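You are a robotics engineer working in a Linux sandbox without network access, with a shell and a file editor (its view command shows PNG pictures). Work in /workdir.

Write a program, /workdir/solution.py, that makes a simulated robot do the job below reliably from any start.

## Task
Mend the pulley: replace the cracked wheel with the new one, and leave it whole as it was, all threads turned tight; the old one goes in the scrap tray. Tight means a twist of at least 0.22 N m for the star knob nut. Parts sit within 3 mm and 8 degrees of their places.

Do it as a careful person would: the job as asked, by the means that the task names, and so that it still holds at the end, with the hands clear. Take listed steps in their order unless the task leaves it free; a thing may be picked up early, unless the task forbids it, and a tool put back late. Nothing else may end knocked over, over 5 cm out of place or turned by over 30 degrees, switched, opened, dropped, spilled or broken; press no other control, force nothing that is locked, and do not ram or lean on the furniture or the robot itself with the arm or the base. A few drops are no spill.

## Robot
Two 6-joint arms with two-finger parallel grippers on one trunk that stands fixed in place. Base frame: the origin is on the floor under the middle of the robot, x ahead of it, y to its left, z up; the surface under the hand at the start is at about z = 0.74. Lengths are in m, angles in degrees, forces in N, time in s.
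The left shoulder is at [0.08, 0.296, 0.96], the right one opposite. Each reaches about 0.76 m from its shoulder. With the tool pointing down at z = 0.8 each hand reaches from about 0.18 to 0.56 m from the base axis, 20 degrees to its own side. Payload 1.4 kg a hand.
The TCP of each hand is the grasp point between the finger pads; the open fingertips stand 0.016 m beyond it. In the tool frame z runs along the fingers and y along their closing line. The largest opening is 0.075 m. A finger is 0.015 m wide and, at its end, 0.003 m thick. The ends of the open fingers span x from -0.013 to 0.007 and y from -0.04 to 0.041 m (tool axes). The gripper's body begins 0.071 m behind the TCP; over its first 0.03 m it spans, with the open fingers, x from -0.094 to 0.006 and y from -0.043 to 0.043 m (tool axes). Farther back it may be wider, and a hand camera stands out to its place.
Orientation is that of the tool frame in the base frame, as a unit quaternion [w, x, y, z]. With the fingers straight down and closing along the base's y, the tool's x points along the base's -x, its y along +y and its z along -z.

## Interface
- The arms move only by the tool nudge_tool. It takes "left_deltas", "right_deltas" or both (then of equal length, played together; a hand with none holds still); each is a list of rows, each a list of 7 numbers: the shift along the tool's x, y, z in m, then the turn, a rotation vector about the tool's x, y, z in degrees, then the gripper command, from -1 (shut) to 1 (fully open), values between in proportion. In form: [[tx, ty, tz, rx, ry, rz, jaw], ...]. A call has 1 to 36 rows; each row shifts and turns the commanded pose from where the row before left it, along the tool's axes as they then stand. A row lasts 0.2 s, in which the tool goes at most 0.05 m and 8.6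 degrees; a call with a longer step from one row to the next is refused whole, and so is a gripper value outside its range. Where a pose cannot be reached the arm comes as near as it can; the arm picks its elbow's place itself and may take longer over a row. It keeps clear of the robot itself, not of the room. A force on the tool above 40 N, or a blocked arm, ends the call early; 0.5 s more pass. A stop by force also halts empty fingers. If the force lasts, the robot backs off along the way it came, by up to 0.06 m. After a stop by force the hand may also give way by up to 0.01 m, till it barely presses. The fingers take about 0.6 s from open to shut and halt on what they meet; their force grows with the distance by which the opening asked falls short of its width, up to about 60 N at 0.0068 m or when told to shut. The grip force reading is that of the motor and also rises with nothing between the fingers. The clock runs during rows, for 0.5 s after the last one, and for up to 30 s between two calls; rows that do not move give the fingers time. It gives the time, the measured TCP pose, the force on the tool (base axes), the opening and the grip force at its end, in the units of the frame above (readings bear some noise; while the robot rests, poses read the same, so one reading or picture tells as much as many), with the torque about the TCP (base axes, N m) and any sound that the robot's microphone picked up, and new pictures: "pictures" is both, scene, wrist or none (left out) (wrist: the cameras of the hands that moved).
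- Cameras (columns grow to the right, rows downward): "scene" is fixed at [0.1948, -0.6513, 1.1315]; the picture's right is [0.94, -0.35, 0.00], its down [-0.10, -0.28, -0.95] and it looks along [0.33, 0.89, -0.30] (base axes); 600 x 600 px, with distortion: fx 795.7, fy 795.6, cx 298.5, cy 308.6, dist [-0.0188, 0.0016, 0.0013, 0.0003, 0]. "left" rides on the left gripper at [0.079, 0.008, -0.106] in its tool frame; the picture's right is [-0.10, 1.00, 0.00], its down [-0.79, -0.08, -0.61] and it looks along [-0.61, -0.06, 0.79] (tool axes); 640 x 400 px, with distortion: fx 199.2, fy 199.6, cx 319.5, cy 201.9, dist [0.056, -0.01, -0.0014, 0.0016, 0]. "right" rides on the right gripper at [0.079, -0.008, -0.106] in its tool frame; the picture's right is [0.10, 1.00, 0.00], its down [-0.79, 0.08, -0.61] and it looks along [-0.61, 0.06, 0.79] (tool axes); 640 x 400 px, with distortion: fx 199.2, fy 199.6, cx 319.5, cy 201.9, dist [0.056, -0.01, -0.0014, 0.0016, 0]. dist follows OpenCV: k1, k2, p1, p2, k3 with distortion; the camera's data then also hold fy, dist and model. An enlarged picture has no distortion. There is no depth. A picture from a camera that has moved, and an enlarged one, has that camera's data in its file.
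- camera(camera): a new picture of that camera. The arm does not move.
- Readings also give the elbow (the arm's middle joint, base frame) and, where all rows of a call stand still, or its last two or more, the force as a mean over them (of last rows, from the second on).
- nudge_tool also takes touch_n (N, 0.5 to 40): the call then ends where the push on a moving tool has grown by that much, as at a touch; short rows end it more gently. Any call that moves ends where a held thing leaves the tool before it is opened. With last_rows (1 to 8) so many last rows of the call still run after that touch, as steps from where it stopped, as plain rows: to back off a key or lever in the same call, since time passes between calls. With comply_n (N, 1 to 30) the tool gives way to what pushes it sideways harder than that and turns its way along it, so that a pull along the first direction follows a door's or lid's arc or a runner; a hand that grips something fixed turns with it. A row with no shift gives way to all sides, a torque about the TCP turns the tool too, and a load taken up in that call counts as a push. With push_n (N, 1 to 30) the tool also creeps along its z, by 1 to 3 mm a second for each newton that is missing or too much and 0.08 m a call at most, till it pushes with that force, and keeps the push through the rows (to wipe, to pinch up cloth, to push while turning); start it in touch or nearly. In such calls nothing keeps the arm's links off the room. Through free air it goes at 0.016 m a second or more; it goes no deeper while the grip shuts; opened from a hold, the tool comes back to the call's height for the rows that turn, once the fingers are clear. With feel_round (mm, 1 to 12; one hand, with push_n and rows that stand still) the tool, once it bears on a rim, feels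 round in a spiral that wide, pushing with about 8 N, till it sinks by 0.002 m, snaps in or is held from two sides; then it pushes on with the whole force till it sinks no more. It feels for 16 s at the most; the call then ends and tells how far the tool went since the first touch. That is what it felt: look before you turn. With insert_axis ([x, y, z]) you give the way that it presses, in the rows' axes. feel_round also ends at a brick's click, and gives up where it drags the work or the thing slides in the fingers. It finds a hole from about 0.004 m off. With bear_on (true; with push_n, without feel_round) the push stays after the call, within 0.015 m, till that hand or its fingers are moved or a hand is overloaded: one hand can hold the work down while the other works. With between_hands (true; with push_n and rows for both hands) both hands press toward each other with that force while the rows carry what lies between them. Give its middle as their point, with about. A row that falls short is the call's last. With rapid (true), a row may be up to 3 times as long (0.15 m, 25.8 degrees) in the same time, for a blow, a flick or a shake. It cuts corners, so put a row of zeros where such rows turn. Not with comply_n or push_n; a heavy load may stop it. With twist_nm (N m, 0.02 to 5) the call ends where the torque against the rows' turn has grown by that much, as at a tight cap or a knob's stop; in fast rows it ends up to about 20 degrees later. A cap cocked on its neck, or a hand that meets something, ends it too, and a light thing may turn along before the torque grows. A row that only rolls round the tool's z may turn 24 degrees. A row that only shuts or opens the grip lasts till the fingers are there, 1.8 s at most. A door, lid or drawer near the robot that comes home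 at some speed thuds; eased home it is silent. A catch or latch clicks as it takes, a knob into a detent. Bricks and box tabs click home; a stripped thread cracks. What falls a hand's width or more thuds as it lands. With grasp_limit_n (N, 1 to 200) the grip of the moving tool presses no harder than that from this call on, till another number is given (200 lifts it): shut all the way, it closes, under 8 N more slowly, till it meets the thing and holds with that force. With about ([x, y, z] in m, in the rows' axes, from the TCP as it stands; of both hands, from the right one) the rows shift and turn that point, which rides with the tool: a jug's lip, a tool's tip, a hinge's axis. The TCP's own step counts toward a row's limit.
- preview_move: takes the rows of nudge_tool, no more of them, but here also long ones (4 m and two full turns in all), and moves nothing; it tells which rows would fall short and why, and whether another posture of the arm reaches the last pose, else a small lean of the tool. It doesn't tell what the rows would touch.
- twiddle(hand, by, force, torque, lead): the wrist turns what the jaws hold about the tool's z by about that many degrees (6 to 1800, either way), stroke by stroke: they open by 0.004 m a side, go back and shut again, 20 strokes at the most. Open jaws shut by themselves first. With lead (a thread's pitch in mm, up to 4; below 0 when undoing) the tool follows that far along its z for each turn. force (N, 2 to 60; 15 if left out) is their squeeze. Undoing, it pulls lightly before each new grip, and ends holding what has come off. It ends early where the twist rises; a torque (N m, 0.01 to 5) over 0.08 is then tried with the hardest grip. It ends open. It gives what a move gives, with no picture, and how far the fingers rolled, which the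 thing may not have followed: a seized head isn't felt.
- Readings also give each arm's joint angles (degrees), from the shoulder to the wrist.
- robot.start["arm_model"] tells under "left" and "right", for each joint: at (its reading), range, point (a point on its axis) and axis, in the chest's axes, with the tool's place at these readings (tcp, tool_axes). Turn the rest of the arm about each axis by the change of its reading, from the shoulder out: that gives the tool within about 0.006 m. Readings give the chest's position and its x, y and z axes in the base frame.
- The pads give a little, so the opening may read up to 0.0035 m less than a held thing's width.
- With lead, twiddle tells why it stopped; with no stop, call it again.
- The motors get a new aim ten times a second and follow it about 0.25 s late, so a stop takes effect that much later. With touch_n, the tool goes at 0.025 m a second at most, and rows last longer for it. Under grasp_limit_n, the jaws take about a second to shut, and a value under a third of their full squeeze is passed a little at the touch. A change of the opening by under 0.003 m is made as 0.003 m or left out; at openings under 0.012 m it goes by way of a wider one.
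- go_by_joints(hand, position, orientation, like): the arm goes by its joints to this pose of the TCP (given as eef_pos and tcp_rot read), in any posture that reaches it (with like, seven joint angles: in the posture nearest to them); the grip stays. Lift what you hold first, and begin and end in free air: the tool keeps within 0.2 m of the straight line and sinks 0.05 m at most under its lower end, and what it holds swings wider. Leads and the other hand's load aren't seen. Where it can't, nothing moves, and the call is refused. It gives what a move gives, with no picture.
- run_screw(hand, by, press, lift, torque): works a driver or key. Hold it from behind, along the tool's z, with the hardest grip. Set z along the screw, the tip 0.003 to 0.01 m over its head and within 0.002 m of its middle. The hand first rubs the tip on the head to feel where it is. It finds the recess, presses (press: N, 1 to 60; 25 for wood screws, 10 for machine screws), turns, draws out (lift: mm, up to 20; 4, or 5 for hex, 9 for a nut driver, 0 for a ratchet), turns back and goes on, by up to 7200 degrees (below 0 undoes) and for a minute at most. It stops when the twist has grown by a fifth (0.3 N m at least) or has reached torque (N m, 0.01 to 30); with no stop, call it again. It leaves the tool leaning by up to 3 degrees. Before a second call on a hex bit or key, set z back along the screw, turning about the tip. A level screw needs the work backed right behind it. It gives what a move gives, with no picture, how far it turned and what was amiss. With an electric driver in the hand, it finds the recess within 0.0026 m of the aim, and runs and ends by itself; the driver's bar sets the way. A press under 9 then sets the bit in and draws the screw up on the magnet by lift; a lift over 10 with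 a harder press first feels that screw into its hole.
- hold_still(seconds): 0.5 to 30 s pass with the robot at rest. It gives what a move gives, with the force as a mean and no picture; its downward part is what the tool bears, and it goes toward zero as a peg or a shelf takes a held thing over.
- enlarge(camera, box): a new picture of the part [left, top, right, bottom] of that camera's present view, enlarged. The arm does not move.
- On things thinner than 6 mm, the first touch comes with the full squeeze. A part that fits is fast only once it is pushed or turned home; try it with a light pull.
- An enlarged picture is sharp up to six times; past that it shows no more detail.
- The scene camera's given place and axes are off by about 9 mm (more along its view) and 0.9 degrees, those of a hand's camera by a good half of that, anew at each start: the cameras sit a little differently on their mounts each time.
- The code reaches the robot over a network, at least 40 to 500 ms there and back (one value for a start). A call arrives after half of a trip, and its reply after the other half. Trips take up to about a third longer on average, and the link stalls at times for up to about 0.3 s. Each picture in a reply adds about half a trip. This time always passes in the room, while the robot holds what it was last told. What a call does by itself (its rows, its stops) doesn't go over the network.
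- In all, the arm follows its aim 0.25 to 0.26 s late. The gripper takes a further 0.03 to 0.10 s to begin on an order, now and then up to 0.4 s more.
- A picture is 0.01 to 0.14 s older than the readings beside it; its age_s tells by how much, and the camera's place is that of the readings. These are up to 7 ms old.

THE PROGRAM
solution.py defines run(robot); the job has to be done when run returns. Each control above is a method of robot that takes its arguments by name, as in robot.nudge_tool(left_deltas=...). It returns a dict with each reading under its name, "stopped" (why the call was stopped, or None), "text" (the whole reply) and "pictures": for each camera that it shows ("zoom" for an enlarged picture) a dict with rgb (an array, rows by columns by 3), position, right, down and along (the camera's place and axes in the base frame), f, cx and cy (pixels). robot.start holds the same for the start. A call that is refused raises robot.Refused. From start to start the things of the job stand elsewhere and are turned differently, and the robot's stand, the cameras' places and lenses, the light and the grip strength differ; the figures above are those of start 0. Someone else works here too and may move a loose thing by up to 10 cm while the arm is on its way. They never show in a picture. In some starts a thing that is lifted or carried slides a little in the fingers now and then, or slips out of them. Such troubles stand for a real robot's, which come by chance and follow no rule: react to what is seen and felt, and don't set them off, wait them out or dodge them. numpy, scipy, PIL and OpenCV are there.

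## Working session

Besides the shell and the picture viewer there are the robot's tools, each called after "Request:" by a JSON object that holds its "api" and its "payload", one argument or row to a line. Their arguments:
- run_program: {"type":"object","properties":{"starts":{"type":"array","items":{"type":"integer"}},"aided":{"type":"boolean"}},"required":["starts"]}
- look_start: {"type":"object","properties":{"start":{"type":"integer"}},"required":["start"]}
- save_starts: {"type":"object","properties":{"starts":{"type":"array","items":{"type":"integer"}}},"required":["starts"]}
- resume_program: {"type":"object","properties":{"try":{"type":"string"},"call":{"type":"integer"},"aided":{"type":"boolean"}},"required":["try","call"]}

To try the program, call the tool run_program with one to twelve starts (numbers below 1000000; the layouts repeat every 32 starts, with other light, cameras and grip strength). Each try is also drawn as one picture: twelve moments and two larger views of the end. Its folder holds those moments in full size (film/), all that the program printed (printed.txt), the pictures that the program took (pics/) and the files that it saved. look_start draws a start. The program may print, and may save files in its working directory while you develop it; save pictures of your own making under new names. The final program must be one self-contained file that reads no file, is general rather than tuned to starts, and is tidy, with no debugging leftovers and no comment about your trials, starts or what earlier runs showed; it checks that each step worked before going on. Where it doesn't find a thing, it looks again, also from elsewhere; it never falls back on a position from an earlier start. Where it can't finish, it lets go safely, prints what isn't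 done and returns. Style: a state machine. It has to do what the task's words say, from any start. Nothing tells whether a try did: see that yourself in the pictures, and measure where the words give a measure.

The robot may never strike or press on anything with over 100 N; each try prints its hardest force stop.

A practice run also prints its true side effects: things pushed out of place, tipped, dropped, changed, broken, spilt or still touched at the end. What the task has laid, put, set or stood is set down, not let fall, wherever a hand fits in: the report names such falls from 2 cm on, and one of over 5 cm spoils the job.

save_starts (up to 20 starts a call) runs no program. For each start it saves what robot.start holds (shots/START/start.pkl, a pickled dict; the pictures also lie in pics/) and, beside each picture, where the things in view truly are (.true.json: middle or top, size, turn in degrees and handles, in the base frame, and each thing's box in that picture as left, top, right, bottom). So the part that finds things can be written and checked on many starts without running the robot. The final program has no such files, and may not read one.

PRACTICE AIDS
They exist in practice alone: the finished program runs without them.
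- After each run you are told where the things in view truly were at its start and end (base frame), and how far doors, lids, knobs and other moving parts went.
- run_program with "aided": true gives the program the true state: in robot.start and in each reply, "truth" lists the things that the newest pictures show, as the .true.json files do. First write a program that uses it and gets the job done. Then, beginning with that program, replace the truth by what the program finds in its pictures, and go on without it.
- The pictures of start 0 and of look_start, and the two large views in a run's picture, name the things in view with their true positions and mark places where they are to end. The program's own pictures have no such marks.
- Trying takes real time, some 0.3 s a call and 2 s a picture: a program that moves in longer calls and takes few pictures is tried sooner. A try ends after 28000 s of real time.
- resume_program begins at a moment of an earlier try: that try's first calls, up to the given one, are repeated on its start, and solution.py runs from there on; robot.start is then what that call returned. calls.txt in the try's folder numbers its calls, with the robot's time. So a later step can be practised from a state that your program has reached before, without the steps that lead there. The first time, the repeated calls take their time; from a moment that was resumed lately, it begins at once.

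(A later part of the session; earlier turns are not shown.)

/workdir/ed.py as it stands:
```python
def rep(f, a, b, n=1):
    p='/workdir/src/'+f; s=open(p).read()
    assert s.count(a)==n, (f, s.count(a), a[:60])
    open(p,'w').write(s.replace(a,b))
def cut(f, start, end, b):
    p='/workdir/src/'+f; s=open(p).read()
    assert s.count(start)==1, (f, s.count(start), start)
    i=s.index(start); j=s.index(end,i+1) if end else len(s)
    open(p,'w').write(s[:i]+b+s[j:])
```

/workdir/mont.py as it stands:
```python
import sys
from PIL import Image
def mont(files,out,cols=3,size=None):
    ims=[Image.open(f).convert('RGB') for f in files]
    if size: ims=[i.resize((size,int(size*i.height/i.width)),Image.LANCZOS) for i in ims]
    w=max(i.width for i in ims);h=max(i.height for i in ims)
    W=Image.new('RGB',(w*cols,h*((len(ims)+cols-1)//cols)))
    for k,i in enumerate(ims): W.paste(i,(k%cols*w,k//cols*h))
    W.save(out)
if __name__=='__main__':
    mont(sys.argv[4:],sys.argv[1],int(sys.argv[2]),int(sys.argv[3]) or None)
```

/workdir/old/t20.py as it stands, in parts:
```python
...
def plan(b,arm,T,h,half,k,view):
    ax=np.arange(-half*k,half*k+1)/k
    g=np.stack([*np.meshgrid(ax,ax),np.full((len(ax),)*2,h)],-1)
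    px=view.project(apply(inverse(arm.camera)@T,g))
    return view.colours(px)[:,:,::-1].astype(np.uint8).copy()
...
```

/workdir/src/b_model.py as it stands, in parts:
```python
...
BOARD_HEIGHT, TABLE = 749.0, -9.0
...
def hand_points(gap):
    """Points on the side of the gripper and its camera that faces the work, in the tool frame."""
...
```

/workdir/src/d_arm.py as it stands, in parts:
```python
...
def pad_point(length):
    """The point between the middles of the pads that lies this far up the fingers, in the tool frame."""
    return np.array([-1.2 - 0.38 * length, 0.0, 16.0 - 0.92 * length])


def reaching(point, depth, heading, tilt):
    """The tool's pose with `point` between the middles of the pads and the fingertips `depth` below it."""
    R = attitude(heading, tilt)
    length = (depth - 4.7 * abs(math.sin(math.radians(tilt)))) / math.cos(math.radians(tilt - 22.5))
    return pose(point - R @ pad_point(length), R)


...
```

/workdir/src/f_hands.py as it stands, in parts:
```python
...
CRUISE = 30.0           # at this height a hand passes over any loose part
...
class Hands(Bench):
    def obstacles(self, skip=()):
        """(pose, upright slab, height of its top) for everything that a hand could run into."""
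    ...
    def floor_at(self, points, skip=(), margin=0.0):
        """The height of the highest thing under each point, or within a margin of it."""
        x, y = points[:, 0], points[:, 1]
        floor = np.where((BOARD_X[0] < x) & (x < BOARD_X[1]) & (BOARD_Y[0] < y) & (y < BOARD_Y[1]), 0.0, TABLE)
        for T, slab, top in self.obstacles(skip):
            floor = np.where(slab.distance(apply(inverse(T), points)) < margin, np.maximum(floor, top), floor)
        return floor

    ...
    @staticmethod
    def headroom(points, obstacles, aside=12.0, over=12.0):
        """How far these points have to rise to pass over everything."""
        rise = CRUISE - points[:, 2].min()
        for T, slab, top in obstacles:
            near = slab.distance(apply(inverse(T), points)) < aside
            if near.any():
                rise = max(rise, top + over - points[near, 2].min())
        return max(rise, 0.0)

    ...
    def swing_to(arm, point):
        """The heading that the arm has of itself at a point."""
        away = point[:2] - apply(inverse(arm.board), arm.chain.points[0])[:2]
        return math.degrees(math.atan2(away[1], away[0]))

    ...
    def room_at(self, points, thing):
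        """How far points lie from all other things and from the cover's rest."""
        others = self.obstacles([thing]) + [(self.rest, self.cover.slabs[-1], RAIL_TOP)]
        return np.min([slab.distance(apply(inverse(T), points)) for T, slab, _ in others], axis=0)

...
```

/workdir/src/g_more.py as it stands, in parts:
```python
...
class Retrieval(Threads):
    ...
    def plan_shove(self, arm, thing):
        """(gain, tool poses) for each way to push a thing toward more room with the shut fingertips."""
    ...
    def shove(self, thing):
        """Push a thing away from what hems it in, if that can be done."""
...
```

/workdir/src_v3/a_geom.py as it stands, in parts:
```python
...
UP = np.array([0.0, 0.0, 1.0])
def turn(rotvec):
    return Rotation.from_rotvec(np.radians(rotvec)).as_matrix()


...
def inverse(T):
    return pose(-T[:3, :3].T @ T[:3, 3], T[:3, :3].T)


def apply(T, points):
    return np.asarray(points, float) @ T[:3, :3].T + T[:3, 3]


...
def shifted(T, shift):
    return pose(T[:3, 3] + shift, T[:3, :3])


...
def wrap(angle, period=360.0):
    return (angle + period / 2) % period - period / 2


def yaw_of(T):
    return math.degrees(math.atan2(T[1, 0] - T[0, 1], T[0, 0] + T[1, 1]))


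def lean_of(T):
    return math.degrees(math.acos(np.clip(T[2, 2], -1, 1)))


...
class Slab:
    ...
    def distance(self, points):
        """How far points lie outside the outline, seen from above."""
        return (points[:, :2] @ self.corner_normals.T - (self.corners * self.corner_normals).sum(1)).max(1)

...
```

```bash
cd /workdir && cat src/g_more.py
```

```text
# ----------------------------------------------------------------------------------------------
# Things that were dropped or moved: finding them however they lie, and laying them out again
# ----------------------------------------------------------------------------------------------

class Retrieval(Threads):
    def attitudes(self, thing, fallen):
        """The ways in which a thing may lie, each with whether it then needs something to lean on."""
        flat = [turn([0, 0, yaw]) for yaw in np.arange(0, thing.period or 1, 240 / thing.radius)]
        ways = [(R, False) for R in flat]
        if fallen and thing is self.cover:
            leans = [(sign * lean, 0, 0) for sign in (1, -1) for lean in (10, 24, 38)] + [(0, 18, 0), (0, -18, 0)]
            ways += [(R @ turn(lean), True) for R in flat for lean in leans]
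        elif fallen and thing is not self.tray:
            steady = (45, 90, 180) if thing in self.knobs else () if thing in self.washers else (90,)
            for lean in sorted({18, 45, 68, *steady}):
                yaws = range(0, 60 if lean == 180 else 360, 45 if lean < 20 else 12 if lean == 90 else 20)
                ways += [(turn([0, 0, yaw]) @ turn([0, lean, 0]) @ turn([0, 0, 30 * k * (lean < 180)]), lean not in steady)
                         for k, yaw in enumerate(yaws)]
        return ways

    def matches(self, thing, around, reach, ways):
        """(pose, whether it leans) of the best matches to the unclaimed edges near a point, the best first."""
        unseen = [other for other in self.things if other is thing or not other.known]
        step = max(1.0 if reach < 30 else 2.0, thing.radius / (40 if reach < 30 else 20))
        axis = np.arange(-reach, reach + 1, step)
        places = np.stack(np.meshgrid(around[0] + axis, around[1] + axis, 0.0), -1).reshape(-1, 3)
        floors = [self.floor_at(places, unseen, margin) for margin in (0.0, thing.width / 2)]
        places = np.unique(np.vstack([places + floor[:, None] * UP for floor in floors]), axis=0)
        found = []
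        for view in reversed(self.views[:2]):
            eye = view.camera[:3, 3]
            local = apply(inverse(view.camera), places + thing.height * UP)
            shown = view.shows(local, view.project(local))
            seen, places = places[shown], places[~shown]
            seen = seen[unhidden(seen + thing.height * UP, eye, self.solids(view.tool, view.gap, skip=[thing]))]
            if not len(seen):
                continue
            props = self.floor_at(seen, unseen, thing.radius) > seen[:, 2] + 2
            props |= np.abs(seen[:, 0] - BOARD_X[0]) < thing.radius
            field = edge_field(view, max(0.8, 0.5 * step * view.focal[0] / norm(seen.mean(0) - eye)))
            cells = np.floor((seen[:, :2] - around[:2]) / 100 + 0.5) @ (1, 100)
            for (R, leans), cell in itertools.product(ways, np.unique(cells)):
                here = seen[(cells == cell) & (props | (not leans))]
                if not len(here) or thing.height < 6 and abs(unit(here.mean(0) - eye) @ R[:, 2]) < 0.3:
                    continue
                T = thing.lying(here.mean(0), R)
                own = [(T, slab.planes, 0.3, slab) for slab in thing.solids]
                edges = visible_edges([(T, slab) for slab in thing.slabs], eye, own)
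                scores = match_scores(view, field, edges, here - here.mean(0))
                found.append((scores.max() - 0.04 * leans, thing.lying(here[scores.argmax()], R), leans))
        return [match[1:] for match in sorted(found, key=lambda match: -match[0])]

    def overlaps(self, thing, T):
        """Whether a thing with the pose T would stick well into others."""
        points, inside = apply(T, np.vstack([thing.vertices, thing.vertices * (0.6, 0.6, 1)])), 0
        for other in self.things:
            for slab in other.solids if other.known and other is not thing else []:
                depths = apply(inverse(other.pose), points) @ slab.planes[:, :3].T + slab.planes[:, 3]
                inside += (depths.max(1) < -2).sum()
        return inside > 0.12 * len(points)

    def colour_share(self, thing, T):
        """How much of a thing with the pose T has the thing's colour in the last look."""
        shares = [np.zeros(1)]
        for view in self.views:
            solids = self.solids(view.tool, view.gap, skip=[thing])
            edges = visible_edges([(T, slab) for slab in thing.slabs if not slab.hole], view.camera[:3, 3], solids)
            local = apply(inverse(view.camera), edges.at - 2 * edges.out)
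            pixels = view.project(local)
            if view.shows(local, pixels).any():
                shares.append(tinted(view.colours(pixels[None, view.shows(local, pixels)])[0], thing.solids[0].colour))
        return np.concatenate(shares).mean()

    def best_fit(self, thing, around, ways):
        """The best fit of a thing with its middle close to a point. Of each lean, the best matches are tried."""
        fits = [Fit(None, None)]
        tries = collections.Counter(round(lean_of(R)) for R, _ in ways)
        for T, leans in self.matches(thing, around, 12, ways):
            if tries[round(lean_of(T))] <= 0:
                continue
            tries[round(lean_of(T))] -= 20 if thing is self.cover else 7 if leans else 3
            spread = spread_of(2.5, 2, 8, 8) if leans else spread_of(2.5, 0.5, 1.5, 8)
            if thing in self.knobs:
                spread[3:, 3:] += 15 ** 2 * np.outer(T[:3, 2], T[:3, 2])
            fit = self.fit_things([thing], T, spread, rounds=4)
            fit.grade = fit.grade * min(1.0, 0.4 + 0.8 * self.colour_share(thing, fit.pose)) - 0.03 * leans
            if fit.count > 30 and not self.overlaps(thing, fit.pose):
                fits.append(fit)
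        for fit in sorted(fits[1:], key=lambda fit: -fit.grade)[:3]: log('      candidate', thing.name, fits.index(fit), '%.2f %.2f %d' % (fit.support, fit.grade, fit.count), apply(fit.pose, (0, 0, thing.height / 2)), fit.pose[:3, 2])
        return max(fits, key=lambda fit: fit.grade)

    def spot(self, thing, around, reach, least, fallen=True):
        """The fits of a thing to the last look within `reach` of a point that pass a least grade, the best first."""
        placed = [(other.pose, slab) for other in self.things if other.known and other is not thing for slab in other.slabs]
        for view in self.views:
            explained = visible_edges(placed, view.camera[:3, 3], self.solids(view.tool, view.gap, skip=[thing]))
            view.unclaimed = unclaimed_part(view, explained, BOARD_X[1] + 50)
        ways = self.attitudes(thing, fallen)
        places = [] if reach else [np.array(around[:2])]
        some = [(R, leans) for k, (R, leans) in enumerate(ways) if R[2, 2] > 0.999 or k % (7 if leans else 3) == 0]
        for T, _ in self.matches(thing, np.array(around), reach, some) if reach else []:
            middle = apply(T, (0, 0, thing.waist))[:2]
            if all(norm(middle - place) > thing.radius for place in places):
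                places.append(middle)
        fits = []
        for place in places[:3]:
            if not any(fit.support > 0.75 for fit in fits):
                fits.append(self.best_fit(thing, place, ways))
        for view in self.views:
            view.unclaimed = None
        return sorted((fit for fit in fits if fit.grade > least), key=lambda fit: -fit.grade)

    def note_pose(self, thing, T):
        """Take a fitted pose for the thing's own, made level if it lies flat."""
        if thing is self.cover and thing.pose is not None and abs(wrap(yaw_of(T) - yaw_of(thing.pose))) > 90:
            T = T @ upright((0, 0, 0), 180)
        thing.pose, thing.lost = T, False
        floor = self.floor_at(T[None, :3, 3], [thing], 0.0)[0]
        if lean_of(T) < 7 and abs(T[2, 3] - floor) < 4:
            level = self.fit_things([thing], upright((*T[:2, 3], floor), yaw_of(T)), RESTING).pose
            thing.pose = upright((*level[:2, 3], floor), yaw_of(level))

    def is_on_stud(self, thing):
        """Whether the last look shows a part on its stud, at its seat or hung up on the way there."""
        if thing is self.tray or any(other is not thing and other in self.stack and other.seat == thing.seat
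                                     and other.stud == thing.stud for other in self.things):
            return False
        heights = {thing.seat} | ({53.0, THREAD_END, STUD_TOP} if thing in self.knobs else {max(thing.seat, COVER_SEAT)})
        spread = spread_of(1.0, 1.0, 1.5, 15.0 if thing in self.knobs else 1.0)
        fit = max((self.fit_things([thing], self.mounted(thing, height), spread) for height in heights),
                  key=lambda fit: fit.support)
        log('   on stud? %.2f %d' % (fit.support, fit.count), fit.pose[:3, 3], tru(self, thing))
        if fit.support < 0.62 or fit.count < 60 or norm(fit.pose[:2, 3] - self.mounted(thing)[:2, 3]) > 3.5:
            return False
        thing.pose, thing.lost = upright(fit.pose[:3, 3], yaw_of(fit.pose)), False
        self.stack.append(thing)
        return True

    def scout(self, point):
        """The arm to look at a point with: one that holds something, or else the nearer one."""
        loaded = [arm for arm in (self.left, self.right) if arm.load is not None]
        return self.use(loaded[0] if loaded else self.left if point[1] > -130 else self.right)

    def find(self, thing):
        """Look for a thing on its stud, from two sides about where it was, and then all over the board."""
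        thing.lost = True
        if thing in self.stack:
            self.stack.remove(thing)
        points = [np.array([x, y]) for x, y in ((20, -240), (20, -80), (20, 80), (20, 240), (-130, -150), (-130, 150))]
        if thing.pose is not None:
            points = [thing.place[:2]] * 2 + sorted(points, key=lambda point: norm(point - thing.place[:2]))
            if norm(thing.place[:2] - self.mounted(thing)[:2, 3]) < 70:
                arm, seat = self.scout(thing.place), self.mounted(thing)[:3, 3]
                self.overlook(arm, seat, 125)
                self.look(arm, seat, min(3.0, 140 / thing.radius))
                if self.is_on_stud(thing):
                    return True
        examined = []
        for k, point in enumerate(points):
            arm = self.scout(point)
            self.overlook(arm, point, turns=(60, -60, 30, -30, 0) if k == 1 else (0,))
            self.look(arm, np.r_[point, 0], 1.7)
            views = self.views
            for fit in self.spot(thing, point, 130, 0.28)[:2]:
                middle = apply(fit.pose, (0, 0, thing.waist))
                if fit.support > 0.7 or all(norm(middle - other) > 15 for other in examined):
                    examined.append(middle)
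                    if self.examine(arm, thing, middle, views):
                        return True
        return False

    def find_lost(self):
        """Look for all that is lost, the large things first, since they may hide small ones."""
        for thing in sorted(self.things, key=lambda thing: -thing.radius):
            if thing.lost:
                self.find(thing)

    def insist_on_all(self):
        for thing in self.things:
            if not thing.known:
                raise Trouble("the %s is nowhere to be seen" % thing.name)

    def examine(self, arm, thing, point, views):
        """Look closely, from another side than in these views, at what seems to be the thing; settle how it lies."""
        before = wrap(heading_of(views[0].tool) - self.swing_to(arm, point))
        turns = sorted((-50, 50, -25, 25, 0), key=lambda turned: -min(abs(turned - before), 50))
        self.overlook(arm, point, point[2] + 60 + thing.radius, turns)
        self.look(arm, point, min(3.0, 110 / thing.radius))
        self.views = self.views + views
        fits = self.spot(thing, point, 0, 0.34)
        if not fits:
            return False
        self.note_pose(thing, self.fit_things([thing], fits[0].pose, spread_of(2.5, 2.5, 5, 5), rounds=5).pose)
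        log('   found', thing.name, '%.2f' % fits[0].support, apply(thing.pose, (0, 0, thing.height / 2)), thing.pose[:3, 2], tru(self, thing))
        return True

    def check_around(self, point):
        """Look at every loose thing near a point, and mark those as lost that are gone."""
        unseen = [thing for thing in self.lying_about() if norm(thing.place[:2] - point[:2]) < 200]
        while unseen:
            first = unseen[0]
            arm = self.scout(first.place)
            self.overlook(arm, first.place, 130)
            for thing in [thing for thing in unseen if thing is first or self.in_sight(arm, arm.tool, thing)]:
                thing.lost = not self.sight(arm, thing, closely=False)
                unseen.remove(thing)

    def lies_well(self, thing):
        """Whether a thing lies where it can be left until it is needed."""
        if thing in self.stack or thing is self.tray:
            return True
        if lean_of(thing.pose) > 5:
            return False
        if thing is self.cover:
            miss = difference(thing.pose, self.rest)
            return norm(miss[:2]) < 20 and abs(miss[2]) < 2 and abs(miss[5]) < 15
        in_tray = np.abs(apply(inverse(self.tray.pose), thing.place)[:2]).max() < 50
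        return thing.place[2] < TRAY_FLOOR + 1 and (in_tray or self.room_at(thing.place[None], thing)[0] > thing.radius + 12)

    def any_grips(self, arm, thing):
        """(merit, tool pose) of the grips across a thing's waist, however it lies; on the cover also toward its ends."""
        spins, offsets = ((90, -90), (0, 12, -12, 28, -28, 46, -46)) if thing is self.cover else (range(0, 360, 15), (0,))
        ways = [thing.pose[:3, :3] @ attitude(spin, tilt) for spin in spins for tilt in range(-180, 180, 8)]
        floor, grips = self.floor_at(thing.middle[None], self.things)[0], []
        for R in (R for R in ways if R[2, 2] < -0.6 and abs(R[2, 1]) < 0.4):
            for offset, length in itertools.product(offsets, (7.0, 3.0, 0.5)):
                point = apply(thing.pose, (0, offset, thing.waist))
                tool = pose(point - R @ pad_point(length), R)
                if floor - 0.3 < apply(tool, hand_points(self.opening_for(thing)))[:, 2].min() < point[2]:
                    merit = self.merit(arm, thing, tool, max(30.0, STUD_TOP + 20 - tool[2, 3]))
                    merit -= 6 * abs(R[2, 1]) + (length < 3)
                    if merit > 0.5:
                        grips.append((merit, tool))
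                        break
        return grips

    def work_left(self, thing, R, swing):
        """A measure of the work that is left once a thing is let go with the axes R; 0 if it then lies flat."""
        lean = lean_of(R)
        toward = R[:2, 2] @ turn([0, 0, swing])[:2, 0]
        if thing not in self.knobs:
            lean, toward = min(lean, 180 - lean), -abs(toward)
        if lean < (16 if thing in self.knobs else 32):
            return lean / 60
        if thing is not self.cover and (abs(lean - 90) < 13 or thing in self.knobs and 36 < lean < 90):
            return 2 + lean / 90 + toward / math.sin(math.radians(lean))
        return 5 + (180 - lean) / 60 if lean > 160 else np.inf

    def plan_lay_out(self, arm, thing, spot):
        """(cost, merit, tool pose, the thing's axes in the end) for each way to take a thing and put it on a spot."""
        grips, swing, plans = self.any_grips(arm, thing), self.swing_to(arm, spot), []
        headings = [-90.0] if thing is self.cover else swing + np.arange(-90, 91, 30)
        for heading, tilt in itertools.product(headings, range(-36, 53, 4)) if grips else []:
            ease = self.merit(arm, thing, reaching(spot + thing.waist * UP, min(thing.waist, 7), heading, tilt), 70.0)
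            for merit, tool in grips if ease > 2 else []:
                R = attitude(heading, tilt) @ tool[:3, :3].T @ thing.pose[:3, :3]
                odd = abs(tilt - 14) + abs(tilt_of(tool) - 14) + abs(wrap(heading - heading_of(tool))) / 4
                plans.append((self.work_left(thing, R, swing) + 0.5 / merit + 0.5 / ease + odd / 400, merit, tool, R))
        return plans

    def lay_out(self, thing):
        """Take a thing as it lies, if it can be, turn it toward upright as far as one grip allows, and lay it free."""
        for arm in self.arms_for(thing):
            spot = self.rest_for(thing, thing.place, arm)
            if lean_of(thing.pose) < 5 and self.plan_grip(arm, thing, spot)[0] > 1.5:
                self.move(arm, thing, spot)
                return True
            plans = self.plan_lay_out(arm, thing, spot[:3, 3])
            if plans:
                _, merit, tool, R = min(plans, key=lambda plan: plan[0])
                log('lay out', thing.name, 'lean %.0f -> %.0f' % (lean_of(thing.pose), lean_of(R)), spot[:3, 3])
                self.pick(self.use(arm), thing, merit, tool)
                self.lay_down(arm, thing.lying(spot[:3, 3], R))
                thing.lost = True
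                return True
        return False

    def arms_for(self, thing):
        return [self.left] if thing is self.cover or thing.place[1] > 0 else [self.left, self.right]

    def plan_shove(self, arm, thing):
        """(gain, tool poses) for each way to push a thing toward more room with the shut fingertips."""
        skin, plans = apply(thing.pose, thing.skin), []
        others, everything = self.obstacles([thing]), self.obstacles()
        for way in (turn([0, 0, angle])[:, 0] for angle in range(0, 360, 15)):
            side, lengths = np.cross(UP, way), np.arange(0, 81, 8)
            rooms = np.array([self.room_at(skin + length * way, thing).min() for length in lengths])
            gains = np.where(np.minimum.accumulate(rooms) > rooms[0] - 2, np.minimum(rooms, 16) - rooms[0] - lengths / 10, 0)
            for share in (0, 0.06, -0.06, 0.14, -0.14, 0.25, -0.25) if gains.max() > 3 else []:
                lane = skin[np.abs((skin - thing.middle) @ side - share * np.ptp(skin @ side)) < 4]
                touch = max(lane[lane @ way < (lane @ way).min() + 3], key=lambda point: point[2])
                path = touch + np.r_[-9, lengths[:gains.argmax() + 1] - 3][:, None] * way
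                path[:, 2] = self.floor_at(path, [thing], 5.0).max() + 1.5
                for turned in (0, 45, -45, 85, -85) if path[0, 2] < touch[2] - 1.5 else []:
                    tools = [reaching(point + 3 * UP, 3, self.swing_to(arm, touch) + turned, 20) for point in path]
                    room = min(self.clearance(apply(tool, hand_points(0)), others if k else everything)
                               for k, tool in enumerate(tools))
                    if room > -3 and min(arm.ease(shifted(tools[0], 60 * UP)), arm.ease(tools[0]), arm.ease(tools[-1])) > 2:
                        plans.append((gains.max() + 3 * min(room, 3) - 40 * abs(share), tools))
        return plans

    def shove(self, thing):
        """Push a thing away from what hems it in, if that can be done."""
        for arm in self.arms_for(thing):
            plans = self.plan_shove(arm, thing)
            if plans:
                tools = max(plans, key=lambda plan: plan[0])[1]
                log('shove', thing.name, tools[0][:3, 3], tools[-1][:3, 3], 'heading %.0f' % heading_of(tools[0]))
                self.use(arm).set_jaw(0)
                self.glide(arm, tools[0])
                self.look(arm)
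                arm.home_in(shifted(tools[0], (arm.tool[2, 3] - tools[0][2, 3]) * UP), 1.5, 3.0, 3.0)
                arm.home_in(shifted(tools[0], 12 * UP), 1.5, 3.0, 3.0)
                for tool in tools:
                    arm.home_in(tool, 3.0, 1.5, 1.0, tries=3)
                    log('   pushed', difference(arm.tool, tool)[:3], arm.force, tru(self, thing))
                    if norm(difference(arm.tool, tool)[:3]) > 6:
                        break
                thing.lost = True
                arm.home_in(shifted(arm.tool, 4 * unit(tools[0][:3, 3] - tools[-1][:3, 3])), 2.0, 3.0, 3.0, tries=3)
                arm.rise_to(STUD_TOP + 30)
                return True
        return False

    def tidy(self):
        """See to it that all loose things are found and lie well."""
        for _ in range(10):
            self.find_lost()
            strays = sorted((thing for thing in self.lying_about() if not self.lies_well(thing)),
                            key=lambda thing: (thing is self.cover, -thing.top))
            if not any(map(self.lay_out, strays)) and not any(map(self.shove, strays)):
                break
        self.insist_on_all()
```

```bash
cd /workdir && cat src/y_debug.py exp_mix.py exp_full.py off.py t39.py lg.sh tr.sh ed.py
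```

```text
import pickle, time
np.set_printoptions(precision=2, suppress=True, linewidth=170)
_LOG = open('log.txt', 'w')
_N = [0]
def log(*a):
    print(*a, file=_LOG); _LOG.flush()
    if a and a[0] in ('==', '!!TROUBLE') and _B[0] is not None and _B[0].robot is not None:
        _N[0] += 1; b = _B[0]
        save_state(b, 'st%03d_%s.pkl' % (_N[0], a[1] if a[0] == '==' else 'trouble'))
        if a[0] != '==':
            import traceback; print(''.join(traceback.format_exc().splitlines(True)[-9:]), file=_LOG)
            try: overlay(b, getattr(b, _B[1]), 'trouble')
            except Exception: pass
            _T.append(str(a[2]))
            if len(_T) > 2 and len(set(_T[-3:])) == 1 and 'slipped' not in _T[-1] or len(_T) > 1 and _T[-1] == _T[-2] and 'nowhere' in _T[-1]: raise RuntimeError('same trouble again')
_T = []
def tru(b, thing):
    r = b.robot
    if r is None or not getattr(r, 'truth', None): return ''
    key = {'cracked wheel': 'cracked', 'new wheel': 'new wh', 'scrap tray': 'scrap tray'}.get(thing.name, thing.name.split()[0])
    c = [(np.array(t['centre']) * 1000 - r.origin - (0, 0, thing.height / 2) * np.array(t['tilt'] < 10), t) for t in r.truth if 'centre' in t and key in t['name']]
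    if not c: return 'TRUE -'
    p, t = min(c, key=lambda c: norm(c[0] - thing.place) if thing.pose is not None else 0)
    return 'TRUE %s t%.0f' % (np.round(p, 1), t['tilt'])
def overlay(b, arm, name, things=None, k=1):
    ims = []
    things = [t for t in (things or b.things) if t.pose is not None]
    for v in b.views[:2]:
        if v.camera is None: continue
        cam = v.camera
        im = cv2.resize(v.rgb, None, fx=k, fy=k, interpolation=cv2.INTER_CUBIC)[:, :, ::-1].copy()
        for t in things:
            e = visible_edges([(t.pose, s) for s in t.slabs], cam[:3, 3], b.solids(v.tool, v.gap))
            for u in v.project(apply(inverse(cam), e.at)):
                if abs(u).max() < 5000: im[int(np.clip((u[1]+.5)*k, 0, len(im)-1)), int(np.clip((u[0]+.5)*k, 0, im.shape[1]-1))] = (0, 255, 0) if t is b.board else (255, 255, 0)
        ims.append(cv2.copyMakeBorder(im, 0, 400*k-len(im), 0, 640*k-im.shape[1], 0))
    _N[0] += 1
    if ims: cv2.imwrite('o%03d_%s.png' % (_N[0], name), np.hstack(ims))
def save_state(b, name='state.pkl'):
    log('STATE', name, 'call', getattr(b.robot, 'n', None), 't %.0f cpu %.0f' % (getattr(b.robot, 'time', 0), time.process_time()))
    r = b.robot; b.robot = b.left.robot = b.right.robot = None
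    rep = b.left.reply, b.right.reply
    b.left.reply = b.right.reply = None
    import copy
    def plain(o):
        return {k: v for k, v in o.__dict__.items() if k not in ('slabs', 'solids', 'vertices', 'chain', 'load', 'robot', 'reply', 'fresh')}
    d = dict(rest=b.rest, step=b.step.name, tight=[t.name for t in b.tight], started=[t.name for t in b.started], truth=getattr(r, 'truth', None), origin=getattr(r, 'origin', None), stack=[t.name for t in b.stack], things=[plain(t) for t in b.things], arms=[dict(plain(a), load=a.load and a.load.name) for a in (b.left, b.right)],
             chains=[a.chain.__dict__ for a in (b.left, b.right)], views=[{k: v for k, v in w.__dict__.items() if k != 'image'} for w in b.views])
    pickle.dump(d, open(name, 'wb'))
    b.robot = b.left.robot = b.right.robot = r
    b.left.reply, b.right.reply = rep
def load_state(robot, path):
    d = pickle.load(open(path, 'rb'))
    start = pickle.load(open('/workdir/shots/0/start.pkl', 'rb'))
    class Fake: pass
    f = Fake(); f.start = start
    b = top_class()(f); b.robot = robot
    for t, s in zip(b.things, d['things']):
        for k in ('pose', 'grip', 'lost'): setattr(t, k, s.get(k))
    b.step = State[d.get('step', 'SURVEY')]; b.tight = [t for t in b.things if t.name in d.get('tight', [])]
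    b.started = [t for t in b.things if t.name in d.get('started', [])]
    b.rest = d.get('rest', upright((0, RAIL_Y, RAIL_TOP)))
    b.true, b.origin = d.get('truth'), d.get('origin')
    if robot is not None and b.origin is not None: robot.origin = b.origin
    b.stack = [t for n in d['stack'] for t in b.things if t.name == n]
    for a, s, c in zip((b.left, b.right), d['arms'], d['chains']):
        a.__dict__.update(s); a.robot = robot; a.chain.__dict__.update(c)
        a.load = next((t for t in b.things if t.name == s['load']), None)
    b.views = []
    for w in d['views']:
        v = View.__new__(View); v.unclaimed = None; v.__dict__.update(w); v.image = cv2.GaussianBlur(v.rgb.astype(np.float32), (0, 0), 0.7); b.views.append(v)
        if 'camera' not in w:
            a = b.right if b.left.parked else b.left
            v.tool, v.gap, v.camera = a.tool, a.gap, a.camera @ b.creep(v)
    return b
def top_class():
    return Job
class Counted:
    def __init__(self, robot, n=0):
        self.r, self.n, self.start, self.Refused = robot, n, robot.start, robot.Refused
        self.truth, self.origin, self.time = None, None, 0
        self.note(robot.start)
    def note(self, out):
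        t = out.get('truth')
        self.time = out.get('time', self.time)
        if t:
            self.truth = t.get('things', []) if isinstance(t, dict) else t
            for x in self.truth:
                if 'board' in x['name'] and self.origin is None: self.origin = np.array(x['centre']) * 1000 - (45, 0, 0)
    def __getattr__(self, name):
        def call(**k):
            out = getattr(self.r, name)(**k); self.n += 1; self.note(out)
            if out.get('sound') or (out.get('stopped') and 'torque grew' not in out['stopped']): log('   !! call', self.n, out.get('stopped'), out.get('sound'))
            return out
        return call
def resumed(robot, path, call, state=None):
    b = load_state(Counted(robot, call), path); _B[0] = b
    first = State[state] if state else b.step
    b.survey = lambda: first
    return b
_spot = Retrieval.spot
def _spotted(self, thing, around, reach, least, fallen=True):
    if self.robot is not None and _weak[0] < 40:
        _weak[0] += 1
        save_state(self, 'spot%d.pkl' % _weak[0]); pickle.dump((thing.name, around, reach, fallen), open('spot%d.args' % _weak[0], 'wb'))
    return _spot(self, thing, around, reach, least, fallen)
_weak = [0]
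Retrieval.spot = _spotted
def guarded(f):
    def run(robot):
        import traceback
        try: f(robot)
        except Exception as e:
            log(traceback.format_exc()); print('EXC', repr(e)[:200])
            b = _B[0]
            save_state(b, 'exc.pkl'); overlay(b, b.left if _B[1] == 'left' else b.right, 'exc')
    return run
_B = [None, 'left']
_look = Bench.look
def _noted(self, arm, *a, **k):
    _B[:] = self, arm.side
    return _look(self, arm, *a, **k)
Bench.look = _noted

def with_drops(rng, chance, most):
    """practice only: open the fingers in mid-carry now and then"""
    run0, left = Arm.run, [most]
    def run(self, rows, picture=False, **k):
        far = norm(np.sum([r[:3] for r in rows], axis=0)) * 1000 if rows else 0
        if self.load is not None and far > 45 and len(rows) > 4 and 'twist_nm' not in k and left[0] and rng.random() < chance:
            left[0] -= 1; n = int(rng.integers(0, len(rows) - 1)); log('   DROP', self.load.name, 'row', n, 'of', len(rows))
            jaw = self.jaw; self.jaw = min(self.load.width + 9, 75)
            rows = rows[:n + 3]
            for r in rows[n:]: r[6] = 2 * self.jaw / 75 - 1
            rows += [[0, 0, 0, 0, 0, 0, rows[-1][6]]] * 3
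            self.take(self.robot.nudge_tool(**{self.side + "_deltas": rows}, pictures="none"))
            self.aim = self.aim0
            for r in rows: self.aim = self.aim @ pose(np.array(r[:3]) * 1000, turn(r[3:6]))
            if self.reply['stopped']: self.aim = self.reading.copy()
            self.jaw = jaw; rows = []
        try: return run0(self, rows, picture, **k)
        finally: self.aim0 = self.aim.copy()
    Arm.run = run
@guarded
def run(robot):
    seed = int(abs(robot.start['left_eef_pos'][0] * 1e4 + robot.start['right_eef_pos'][1] * 1e6 + robot.start['left_ft_force'][0] * 1e3))
    rng = np.random.default_rng(seed)
    if rng.random() < 0.55: with_drops(rng, 0.2, 4); log('WITH DROPS')
    b=Job(Counted(robot)); _B[0]=b
    b.run(); log('END',b.robot.n,'calls cpu',time.process_time())
@guarded
def run(robot):
    b=Job(Counted(robot)); _B[0]=b
    b.run(); log('END',b.robot.n,'calls cpu',time.process_time())
import glob,os,sys
os.makedirs('/tmp/off',exist_ok=True); 
for f in sorted(glob.glob('/workdir/src/[a-h]_*.py')): exec(compile(open(f).read(),f,'exec'))
os.chdir('/tmp/off'); exec(compile(open('/workdir/src/y_debug.py').read(),'y_debug','exec'))
log=print
def ov(b,arm,out='/tmp/m.png',things=None,k=1):
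    overlay(b,arm,'x',things,k); os.replace('o%03d_x.png'%_N[0],out)
def close(b,arm,th,T=None,size=600,view=-1):
    """overlay crop about a thing"""
    if T is not None:
        th.pose=T
        if th.grip is not None: th.grip=inverse(arm.tool)@T
    v=b.views[view];cam=v.camera
    c=v.project(apply(inverse(cam),th.middle));d=norm(th.middle-cam[:3,3]);half=v.focal[0]*th.radius*1.25/d
    k=size/2/half
    M=np.array([[k,0,size/2-k*c[0]],[0,k,size/2-k*c[1]]])
    im=cv2.warpAffine(np.ascontiguousarray((255*(v.rgb/255.)**0.6).astype(np.uint8)[:,:,::-1]),M,(size,size),flags=cv2.INTER_CUBIC)
    sol=b.solids(v.tool,v.gap,skip=[th])+[(th.pose,s.planes,0.3,s) for s in th.solids]
    e=visible_edges([(th.pose,s) for s in th.slabs],cam[:3,3],sol)
    for u in v.project(apply(inverse(cam),e.at)): cv2.circle(im,tuple(int(x) for x in np.round(M@np.r_[u,1])),2,(0,0,255),-1)
    return im
def big(b,arm,view,k=2,things=None,gamma=0.7):
    v=b.views[view];cam=v.camera
    im=cv2.resize((255*(v.rgb/255.)**gamma).astype(np.uint8),None,fx=k,fy=k,interpolation=cv2.INTER_CUBIC)[:,:,::-1].copy()
    for t in things or [t for t in b.things if t.pose is not None]:
        e=visible_edges([(t.pose,s) for s in t.slabs],cam[:3,3],b.solids(v.tool,v.gap))
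        loc=apply(inverse(cam),e.at);px=v.project(loc)
        for u in px[v.shows(loc,px)]: cv2.circle(im,tuple(int(x) for x in np.round((u+.5)*k-.5)),1,(0,255,0) if t is b.board else (255,255,0),-1)
    return im
exec(open('/workdir/off.py').read())
for s in (1,5,25):
    b=load_state(None,'/workdir/runs/029_start%d/exc.pkl'%s); b.cover.lost=False
    t=time.time();p=b.plan_lay_out(b.left,b.cover,b.rest[:3,3]);print(s,b.cover.place,yaw_of(b.cover.pose),len(p),time.time()-t)
    for c,m,T,R in sorted(p,key=lambda x:x[0])[:2]: print('   ',round(c,2),round(m,1),T[:3,3],heading_of(T),tilt_of(T),lean_of(R),yaw_of(R))
    t=time.time();p=b.plan_shove(b.left,b.cover);print('  shove',len(p),time.time()-t)
    for g,T in sorted(p,key=lambda x:-x[0])[:3]: print('   ',round(g,1),T[0][:3,3],T[-1][:3,3],heading_of(T[0]))
#!/bin/sh
# lg.sh RUN : tidy log
cut -c1-160 /workdir/runs/$1/log.txt | grep -v -e "   gap" -e '^  File' -e '^    [a-z~^]' -e "~~^" -e '^Traceback' -e '^<run_path' -e '^$' -e 'STATE weak'
#!/bin/sh
for d in /workdir/runs/$1_*; do echo "${d##*_}: $(grep -h -e DROP -e '^!!TROUBLE' -e '!! call' $d/log.txt | sed 's/stopped in row//; s/the held thing left.*/REAL/' | cut -c1-90 | tr '\n' '|' | sed 's/!!TROUBLE//g; s/   */ /g; s/slipped out of the fingers/SLIP/g; s/is not where it should be/GONE/g; s/ the / /g' | cut -c1-600)"; done
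def rep(f, a, b, n=1):
    p='/workdir/src/'+f; s=open(p).read()
    assert s.count(a)==n, (f, s.count(a), a[:60])
    open(p,'w').write(s.replace(a,b))
def cut(f, start, end, b):
    p='/workdir/src/'+f; s=open(p).read()
    assert s.count(start)==1, (f, s.count(start), start)
    i=s.index(start); j=s.index(end,i+1) if end else len(s)
    open(p,'w').write(s[:i]+b+s[j:])
```

```bash
cd /workdir && ls runs/029_start1 | head -50; python3 t39.py; python3 mont.py /tmp/m.png 1 1280 $(for s in 1 5 25; do ls runs/029_start$s/o*_exc.png; done)
```

```text
calls.txt
exc.pkl
film
film.png
log.txt
o005_trouble.png
o008_trouble.png
o011_trouble.png
o014_trouble.png
o017_trouble.png
o020_trouble.png
o021_exc.png
pics
printed.txt
solution.py
spot1.args
spot1.pkl
spot10.args
spot10.pkl
spot11.args
spot11.pkl
spot12.args
spot12.pkl
spot13.args
spot13.pkl
spot14.args
spot14.pkl
spot15.args
spot15.pkl
spot16.args
spot16.pkl
spot17.args
spot17.pkl
spot2.args
spot2.pkl
spot3.args
spot3.pkl
spot4.args
spot4.pkl
spot5.args
spot5.pkl
spot6.args
spot6.pkl
spot7.args
spot7.pkl
spot8.args
spot8.pkl
spot9.args
spot9.pkl
st001_SURVEY.pkl
1 [-42.53  14.32  14.02] 5.069252887496774 0 0.001392364501953125
  shove 62 1.5974996089935303
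    26.4 [-15.26  17.35  46.31] [-61.26  17.35  46.31] -99.73916471079582
    24.0 [-15.96  19.03  46.31] [-60.39  30.93  46.31] -99.28368995560628
    24.0 [-16.04  25.36  46.31] [-62.04  25.36  46.31] -98.82569325689474
5 [-44.05  57.63  14.03] -10.405601590610402 0 0.0015935897827148438
  shove 105 2.212937831878662
    27.2 [-16.48  67.95  46.32] [-54.48  67.95  46.32] -101.51040218321006
    24.8 [-18.78  53.74  46.32] [-47.76  61.5   46.32] -103.14678678397647
    24.5 [-20.25  55.23  46.32] [-58.25  55.23  46.32] 68.48959781678995
25 [-35.46  80.26   4.49] -29.703187080115015 68 0.3803389072418213
    0.22 8.1 [-26.1  101.95  21.6 ] 60.315707691614236 11.750943612531438 0.0 -179.99999999999997
    0.29 8.1 [-26.1  101.95  21.6 ] 60.315707691614236 11.750943612531438 3.999999999999403 -179.99999999999997
  shove 87 1.9906818866729736
    24.4 [-4.81 75.34 24.34] [-42.81  75.34  24.34] 44.930997811391045
    24.4 [-0.68 73.41 24.34] [-38.68  73.41  24.34] 84.93099781139104
    19.7 [-0.67 86.68 24.34] [-38.67  86.68  24.34] -85.06900218860896
```

View /tmp/m.png

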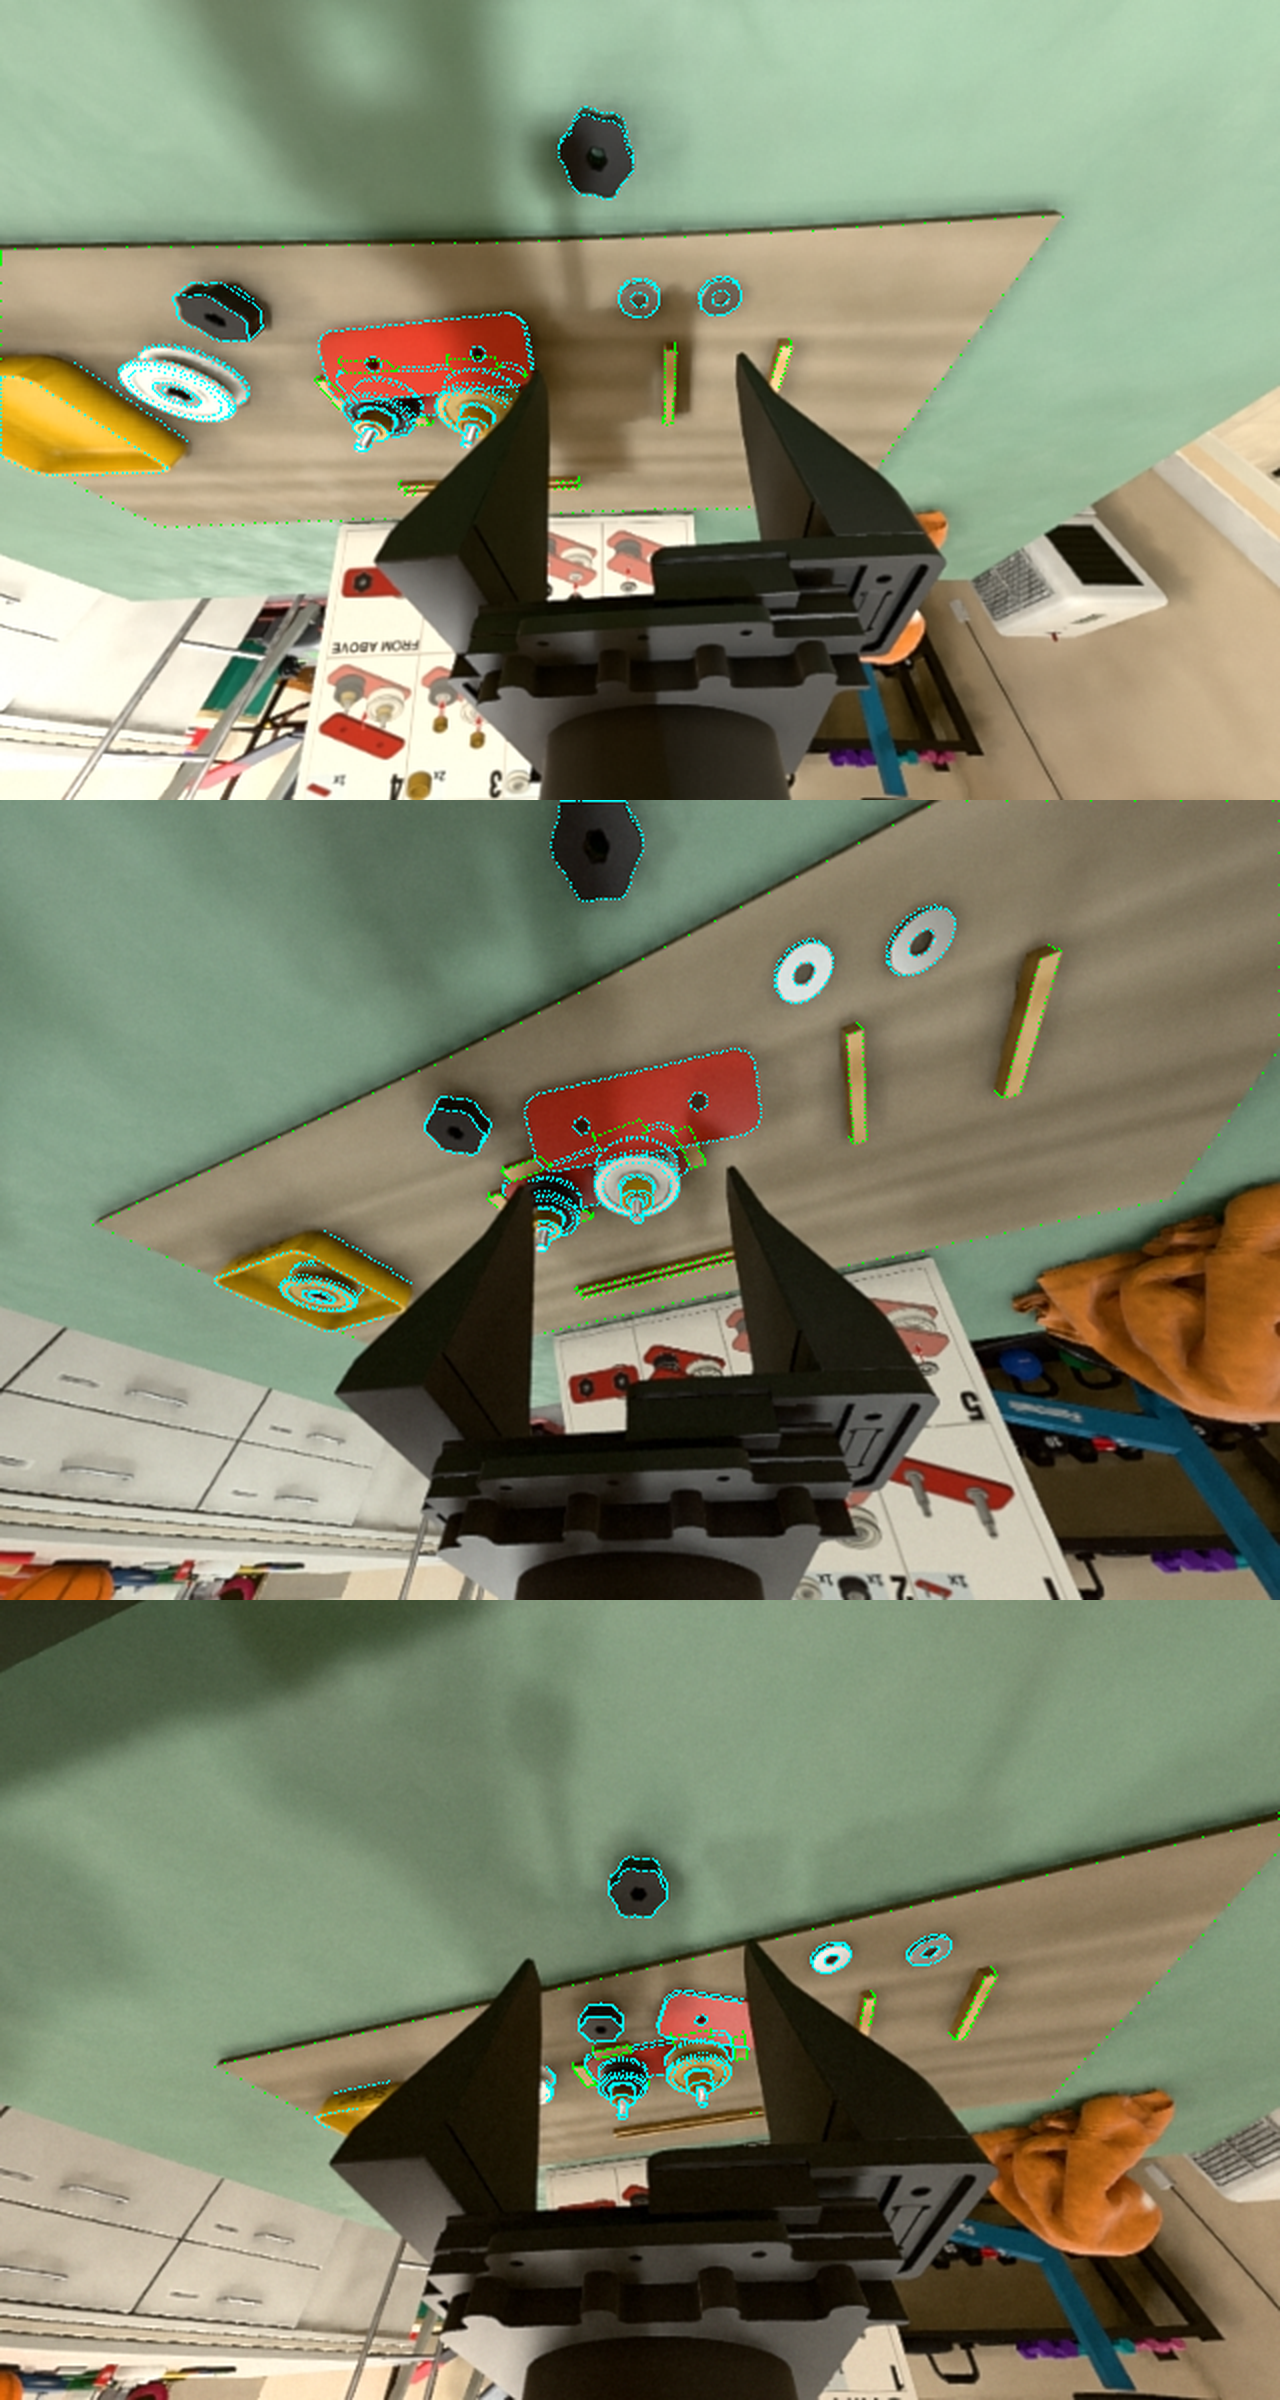

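```bash
cd /workdir && cat > /tmp/e.py <<'EOF'
exec(open('/workdir/ed.py').read())
rep('f_hands.py','''    def headroom(points, obstacles, aside=12.0, over=12.0):
        """How far these points have to rise to pass over everything."""
        rise = CRUISE - points[:, 2].min()
''','''    def headroom(points, obstacles, margin=12.0, lowest=CRUISE):
        """How far these points have to rise to pass over everything."""
        rise = lowest - points[:, 2].min()
''')
rep('f_hands.py','''            near = slab.distance(apply(inverse(T), points)) < aside
            if near.any():
                rise = max(rise, top + over - points[near, 2].min())''','''            near = slab.distance(apply(inverse(T), points)) < margin
            if near.any():
                rise = max(rise, top + margin - points[near, 2].min())''')
cut('g_more.py','    def plan_shove(','    def shove(','''    def plan_shove(self, arm, thing):
        """(gain, tool poses) for each way to push a thing toward more room with the shut fingertips."""
        skin, plans = apply(thing.pose, thing.skin), []
        for way in (turn([0, 0, angle])[:, 0] for angle in range(0, 360, 15)):
            side, lengths = np.cross(UP, way), np.arange(0, 81, 8)
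            rooms = np.array([self.room_at(skin + length * way, thing).min() for length in lengths])
            gains = np.where(np.minimum.accumulate(rooms) > rooms[0] - 2, np.minimum(rooms, 16) - rooms[0] - lengths / 10, 0)
            for share in (0, 0.06, -0.06, 0.13, -0.13, 0.2, -0.2, 0.28, -0.28) if gains.max() > 3 else []:
                lane = skin[np.abs((skin - thing.middle) @ side - share * np.ptp(skin @ side)) < 4]
                touch = max(lane[lane @ way < (lane @ way).min() + 3], key=lambda point: point[2])
                lead = 7 + 0.4 * (touch[2] - skin[:, 2].min())
                path = touch + np.r_[-lead, lengths[:gains.argmax() + 1] - 3][:, None] * way
                for turned in (0, 45, -45, 80, -80):
                    tools = self.skim(thing, path, self.swing_to(arm, touch) + turned)
                    tip = apply(tools[0], pad_point(0))[2]
                    if tip < touch[2] and min(map(arm.ease, (shifted(tools[0], 60 * UP), tools[0], tools[-1]))) > 2:
                        plans.append((gains.max() - tip / 2 - 40 * abs(share) - abs(turned) / 40, tools))
        return plans

    def skim(self, thing, path, heading):
        """Tool poses that keep the shut fingertips as low as they can be along a path, which starts beside a thing."""
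        tools = [reaching(np.r_[point[:2], TABLE + 3], 3, heading, 20) for point in path]
        rises = [self.headroom(apply(tool, hand_points(0)), self.obstacles([thing] if k else []), 1.5, floor + 1.2)
                 for k, (tool, floor) in enumerate(zip(tools, self.floor_at(path, self.things)))]
        return [shifted(tool, max(rises[max(k - 1, 0):]) * UP) for k, tool in enumerate(tools)]

''')
rep('g_more.py','''        headings = [-90.0] if thing is self.cover else swing + np.arange(-90, 91, 30)''','''        headings = (-90, 90) if thing is self.cover else swing + np.arange(-90, 91, 30)''')
rep('g_more.py','''        lean = lean_of(R)
        toward =''','''        if thing is self.cover and abs(wrap(yaw_of(R) - yaw_of(self.rest))) > 90:
            return np.inf
        lean = lean_of(R)
        toward =''')
rep('g_more.py','''odd / 400, merit, tool, R))
        return plans''','''odd / 400, merit, tool, R))
        return [plan for plan in plans if plan[0] < np.inf]''')
EOF
python3 /tmp/e.py && python3 t39.py; cat t35.py
```

```text
1 [-42.53  14.32  14.02] 5.069252887496774 0 0.001341104507446289
  shove 88 5.718666315078735
    12.4 [-10.73   1.94  24.64] [-64.33  16.3   17.45] -15.31136533859436
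    8.5 [-10.09  -3.12  30.18] [-63.69  11.24  17.45] 29.688634661405644
    7.5 [-12.76  -0.54  29.58] [-60.81  27.2   17.45] -15.086932685154233
5 [-44.05  57.63  14.03] -10.405601590610402 0 0.0014774799346923828
  shove 237 5.7532007694244385
    8.2 [-8.15 90.51 18.72] [-57.23  90.51  17.45] -12.657755353447874
    8.1 [-9.93 80.8  24.39] [-59.    80.8   17.45] -14.037844668873904
    7.0 [-9.18 75.76 24.39] [-58.25  75.76  17.45] 30.962155331126095
25 [-35.46  80.26   4.49] -29.703187080115015 50 0.43819141387939453
    0.14 8.1 [-26.1  101.95  21.6 ] 60.315707691614236 11.750943612531438 0.0 1.9344229549815977e-15
    0.21 8.1 [-26.1  101.95  21.6 ] 60.315707691614236 11.750943612531438 3.999999999999403 -3.4981499041245213e-16
  shove 93 4.161884307861328
    11.2 [-3.92 80.05 24.35] [-44.75  80.05  17.45] -0.06900218860896455
    10.1 [ 1.04 88.64 21.75] [-39.78  88.64  17.45] 1.051525214709906
    10.1 [-1.98 75.34 24.35] [-42.81  75.34  17.45] 44.930997811391045
__name__='x'; exec(open('/workdir/t28.py').read())
for k in (7,8,9,10,12):
    a=pickle.load(open('/workdir/runs/026_start16/spot%d.args'%k,'rb'))
    test('026_start16/spot%d'%k,['washer 1'],a[1])
```

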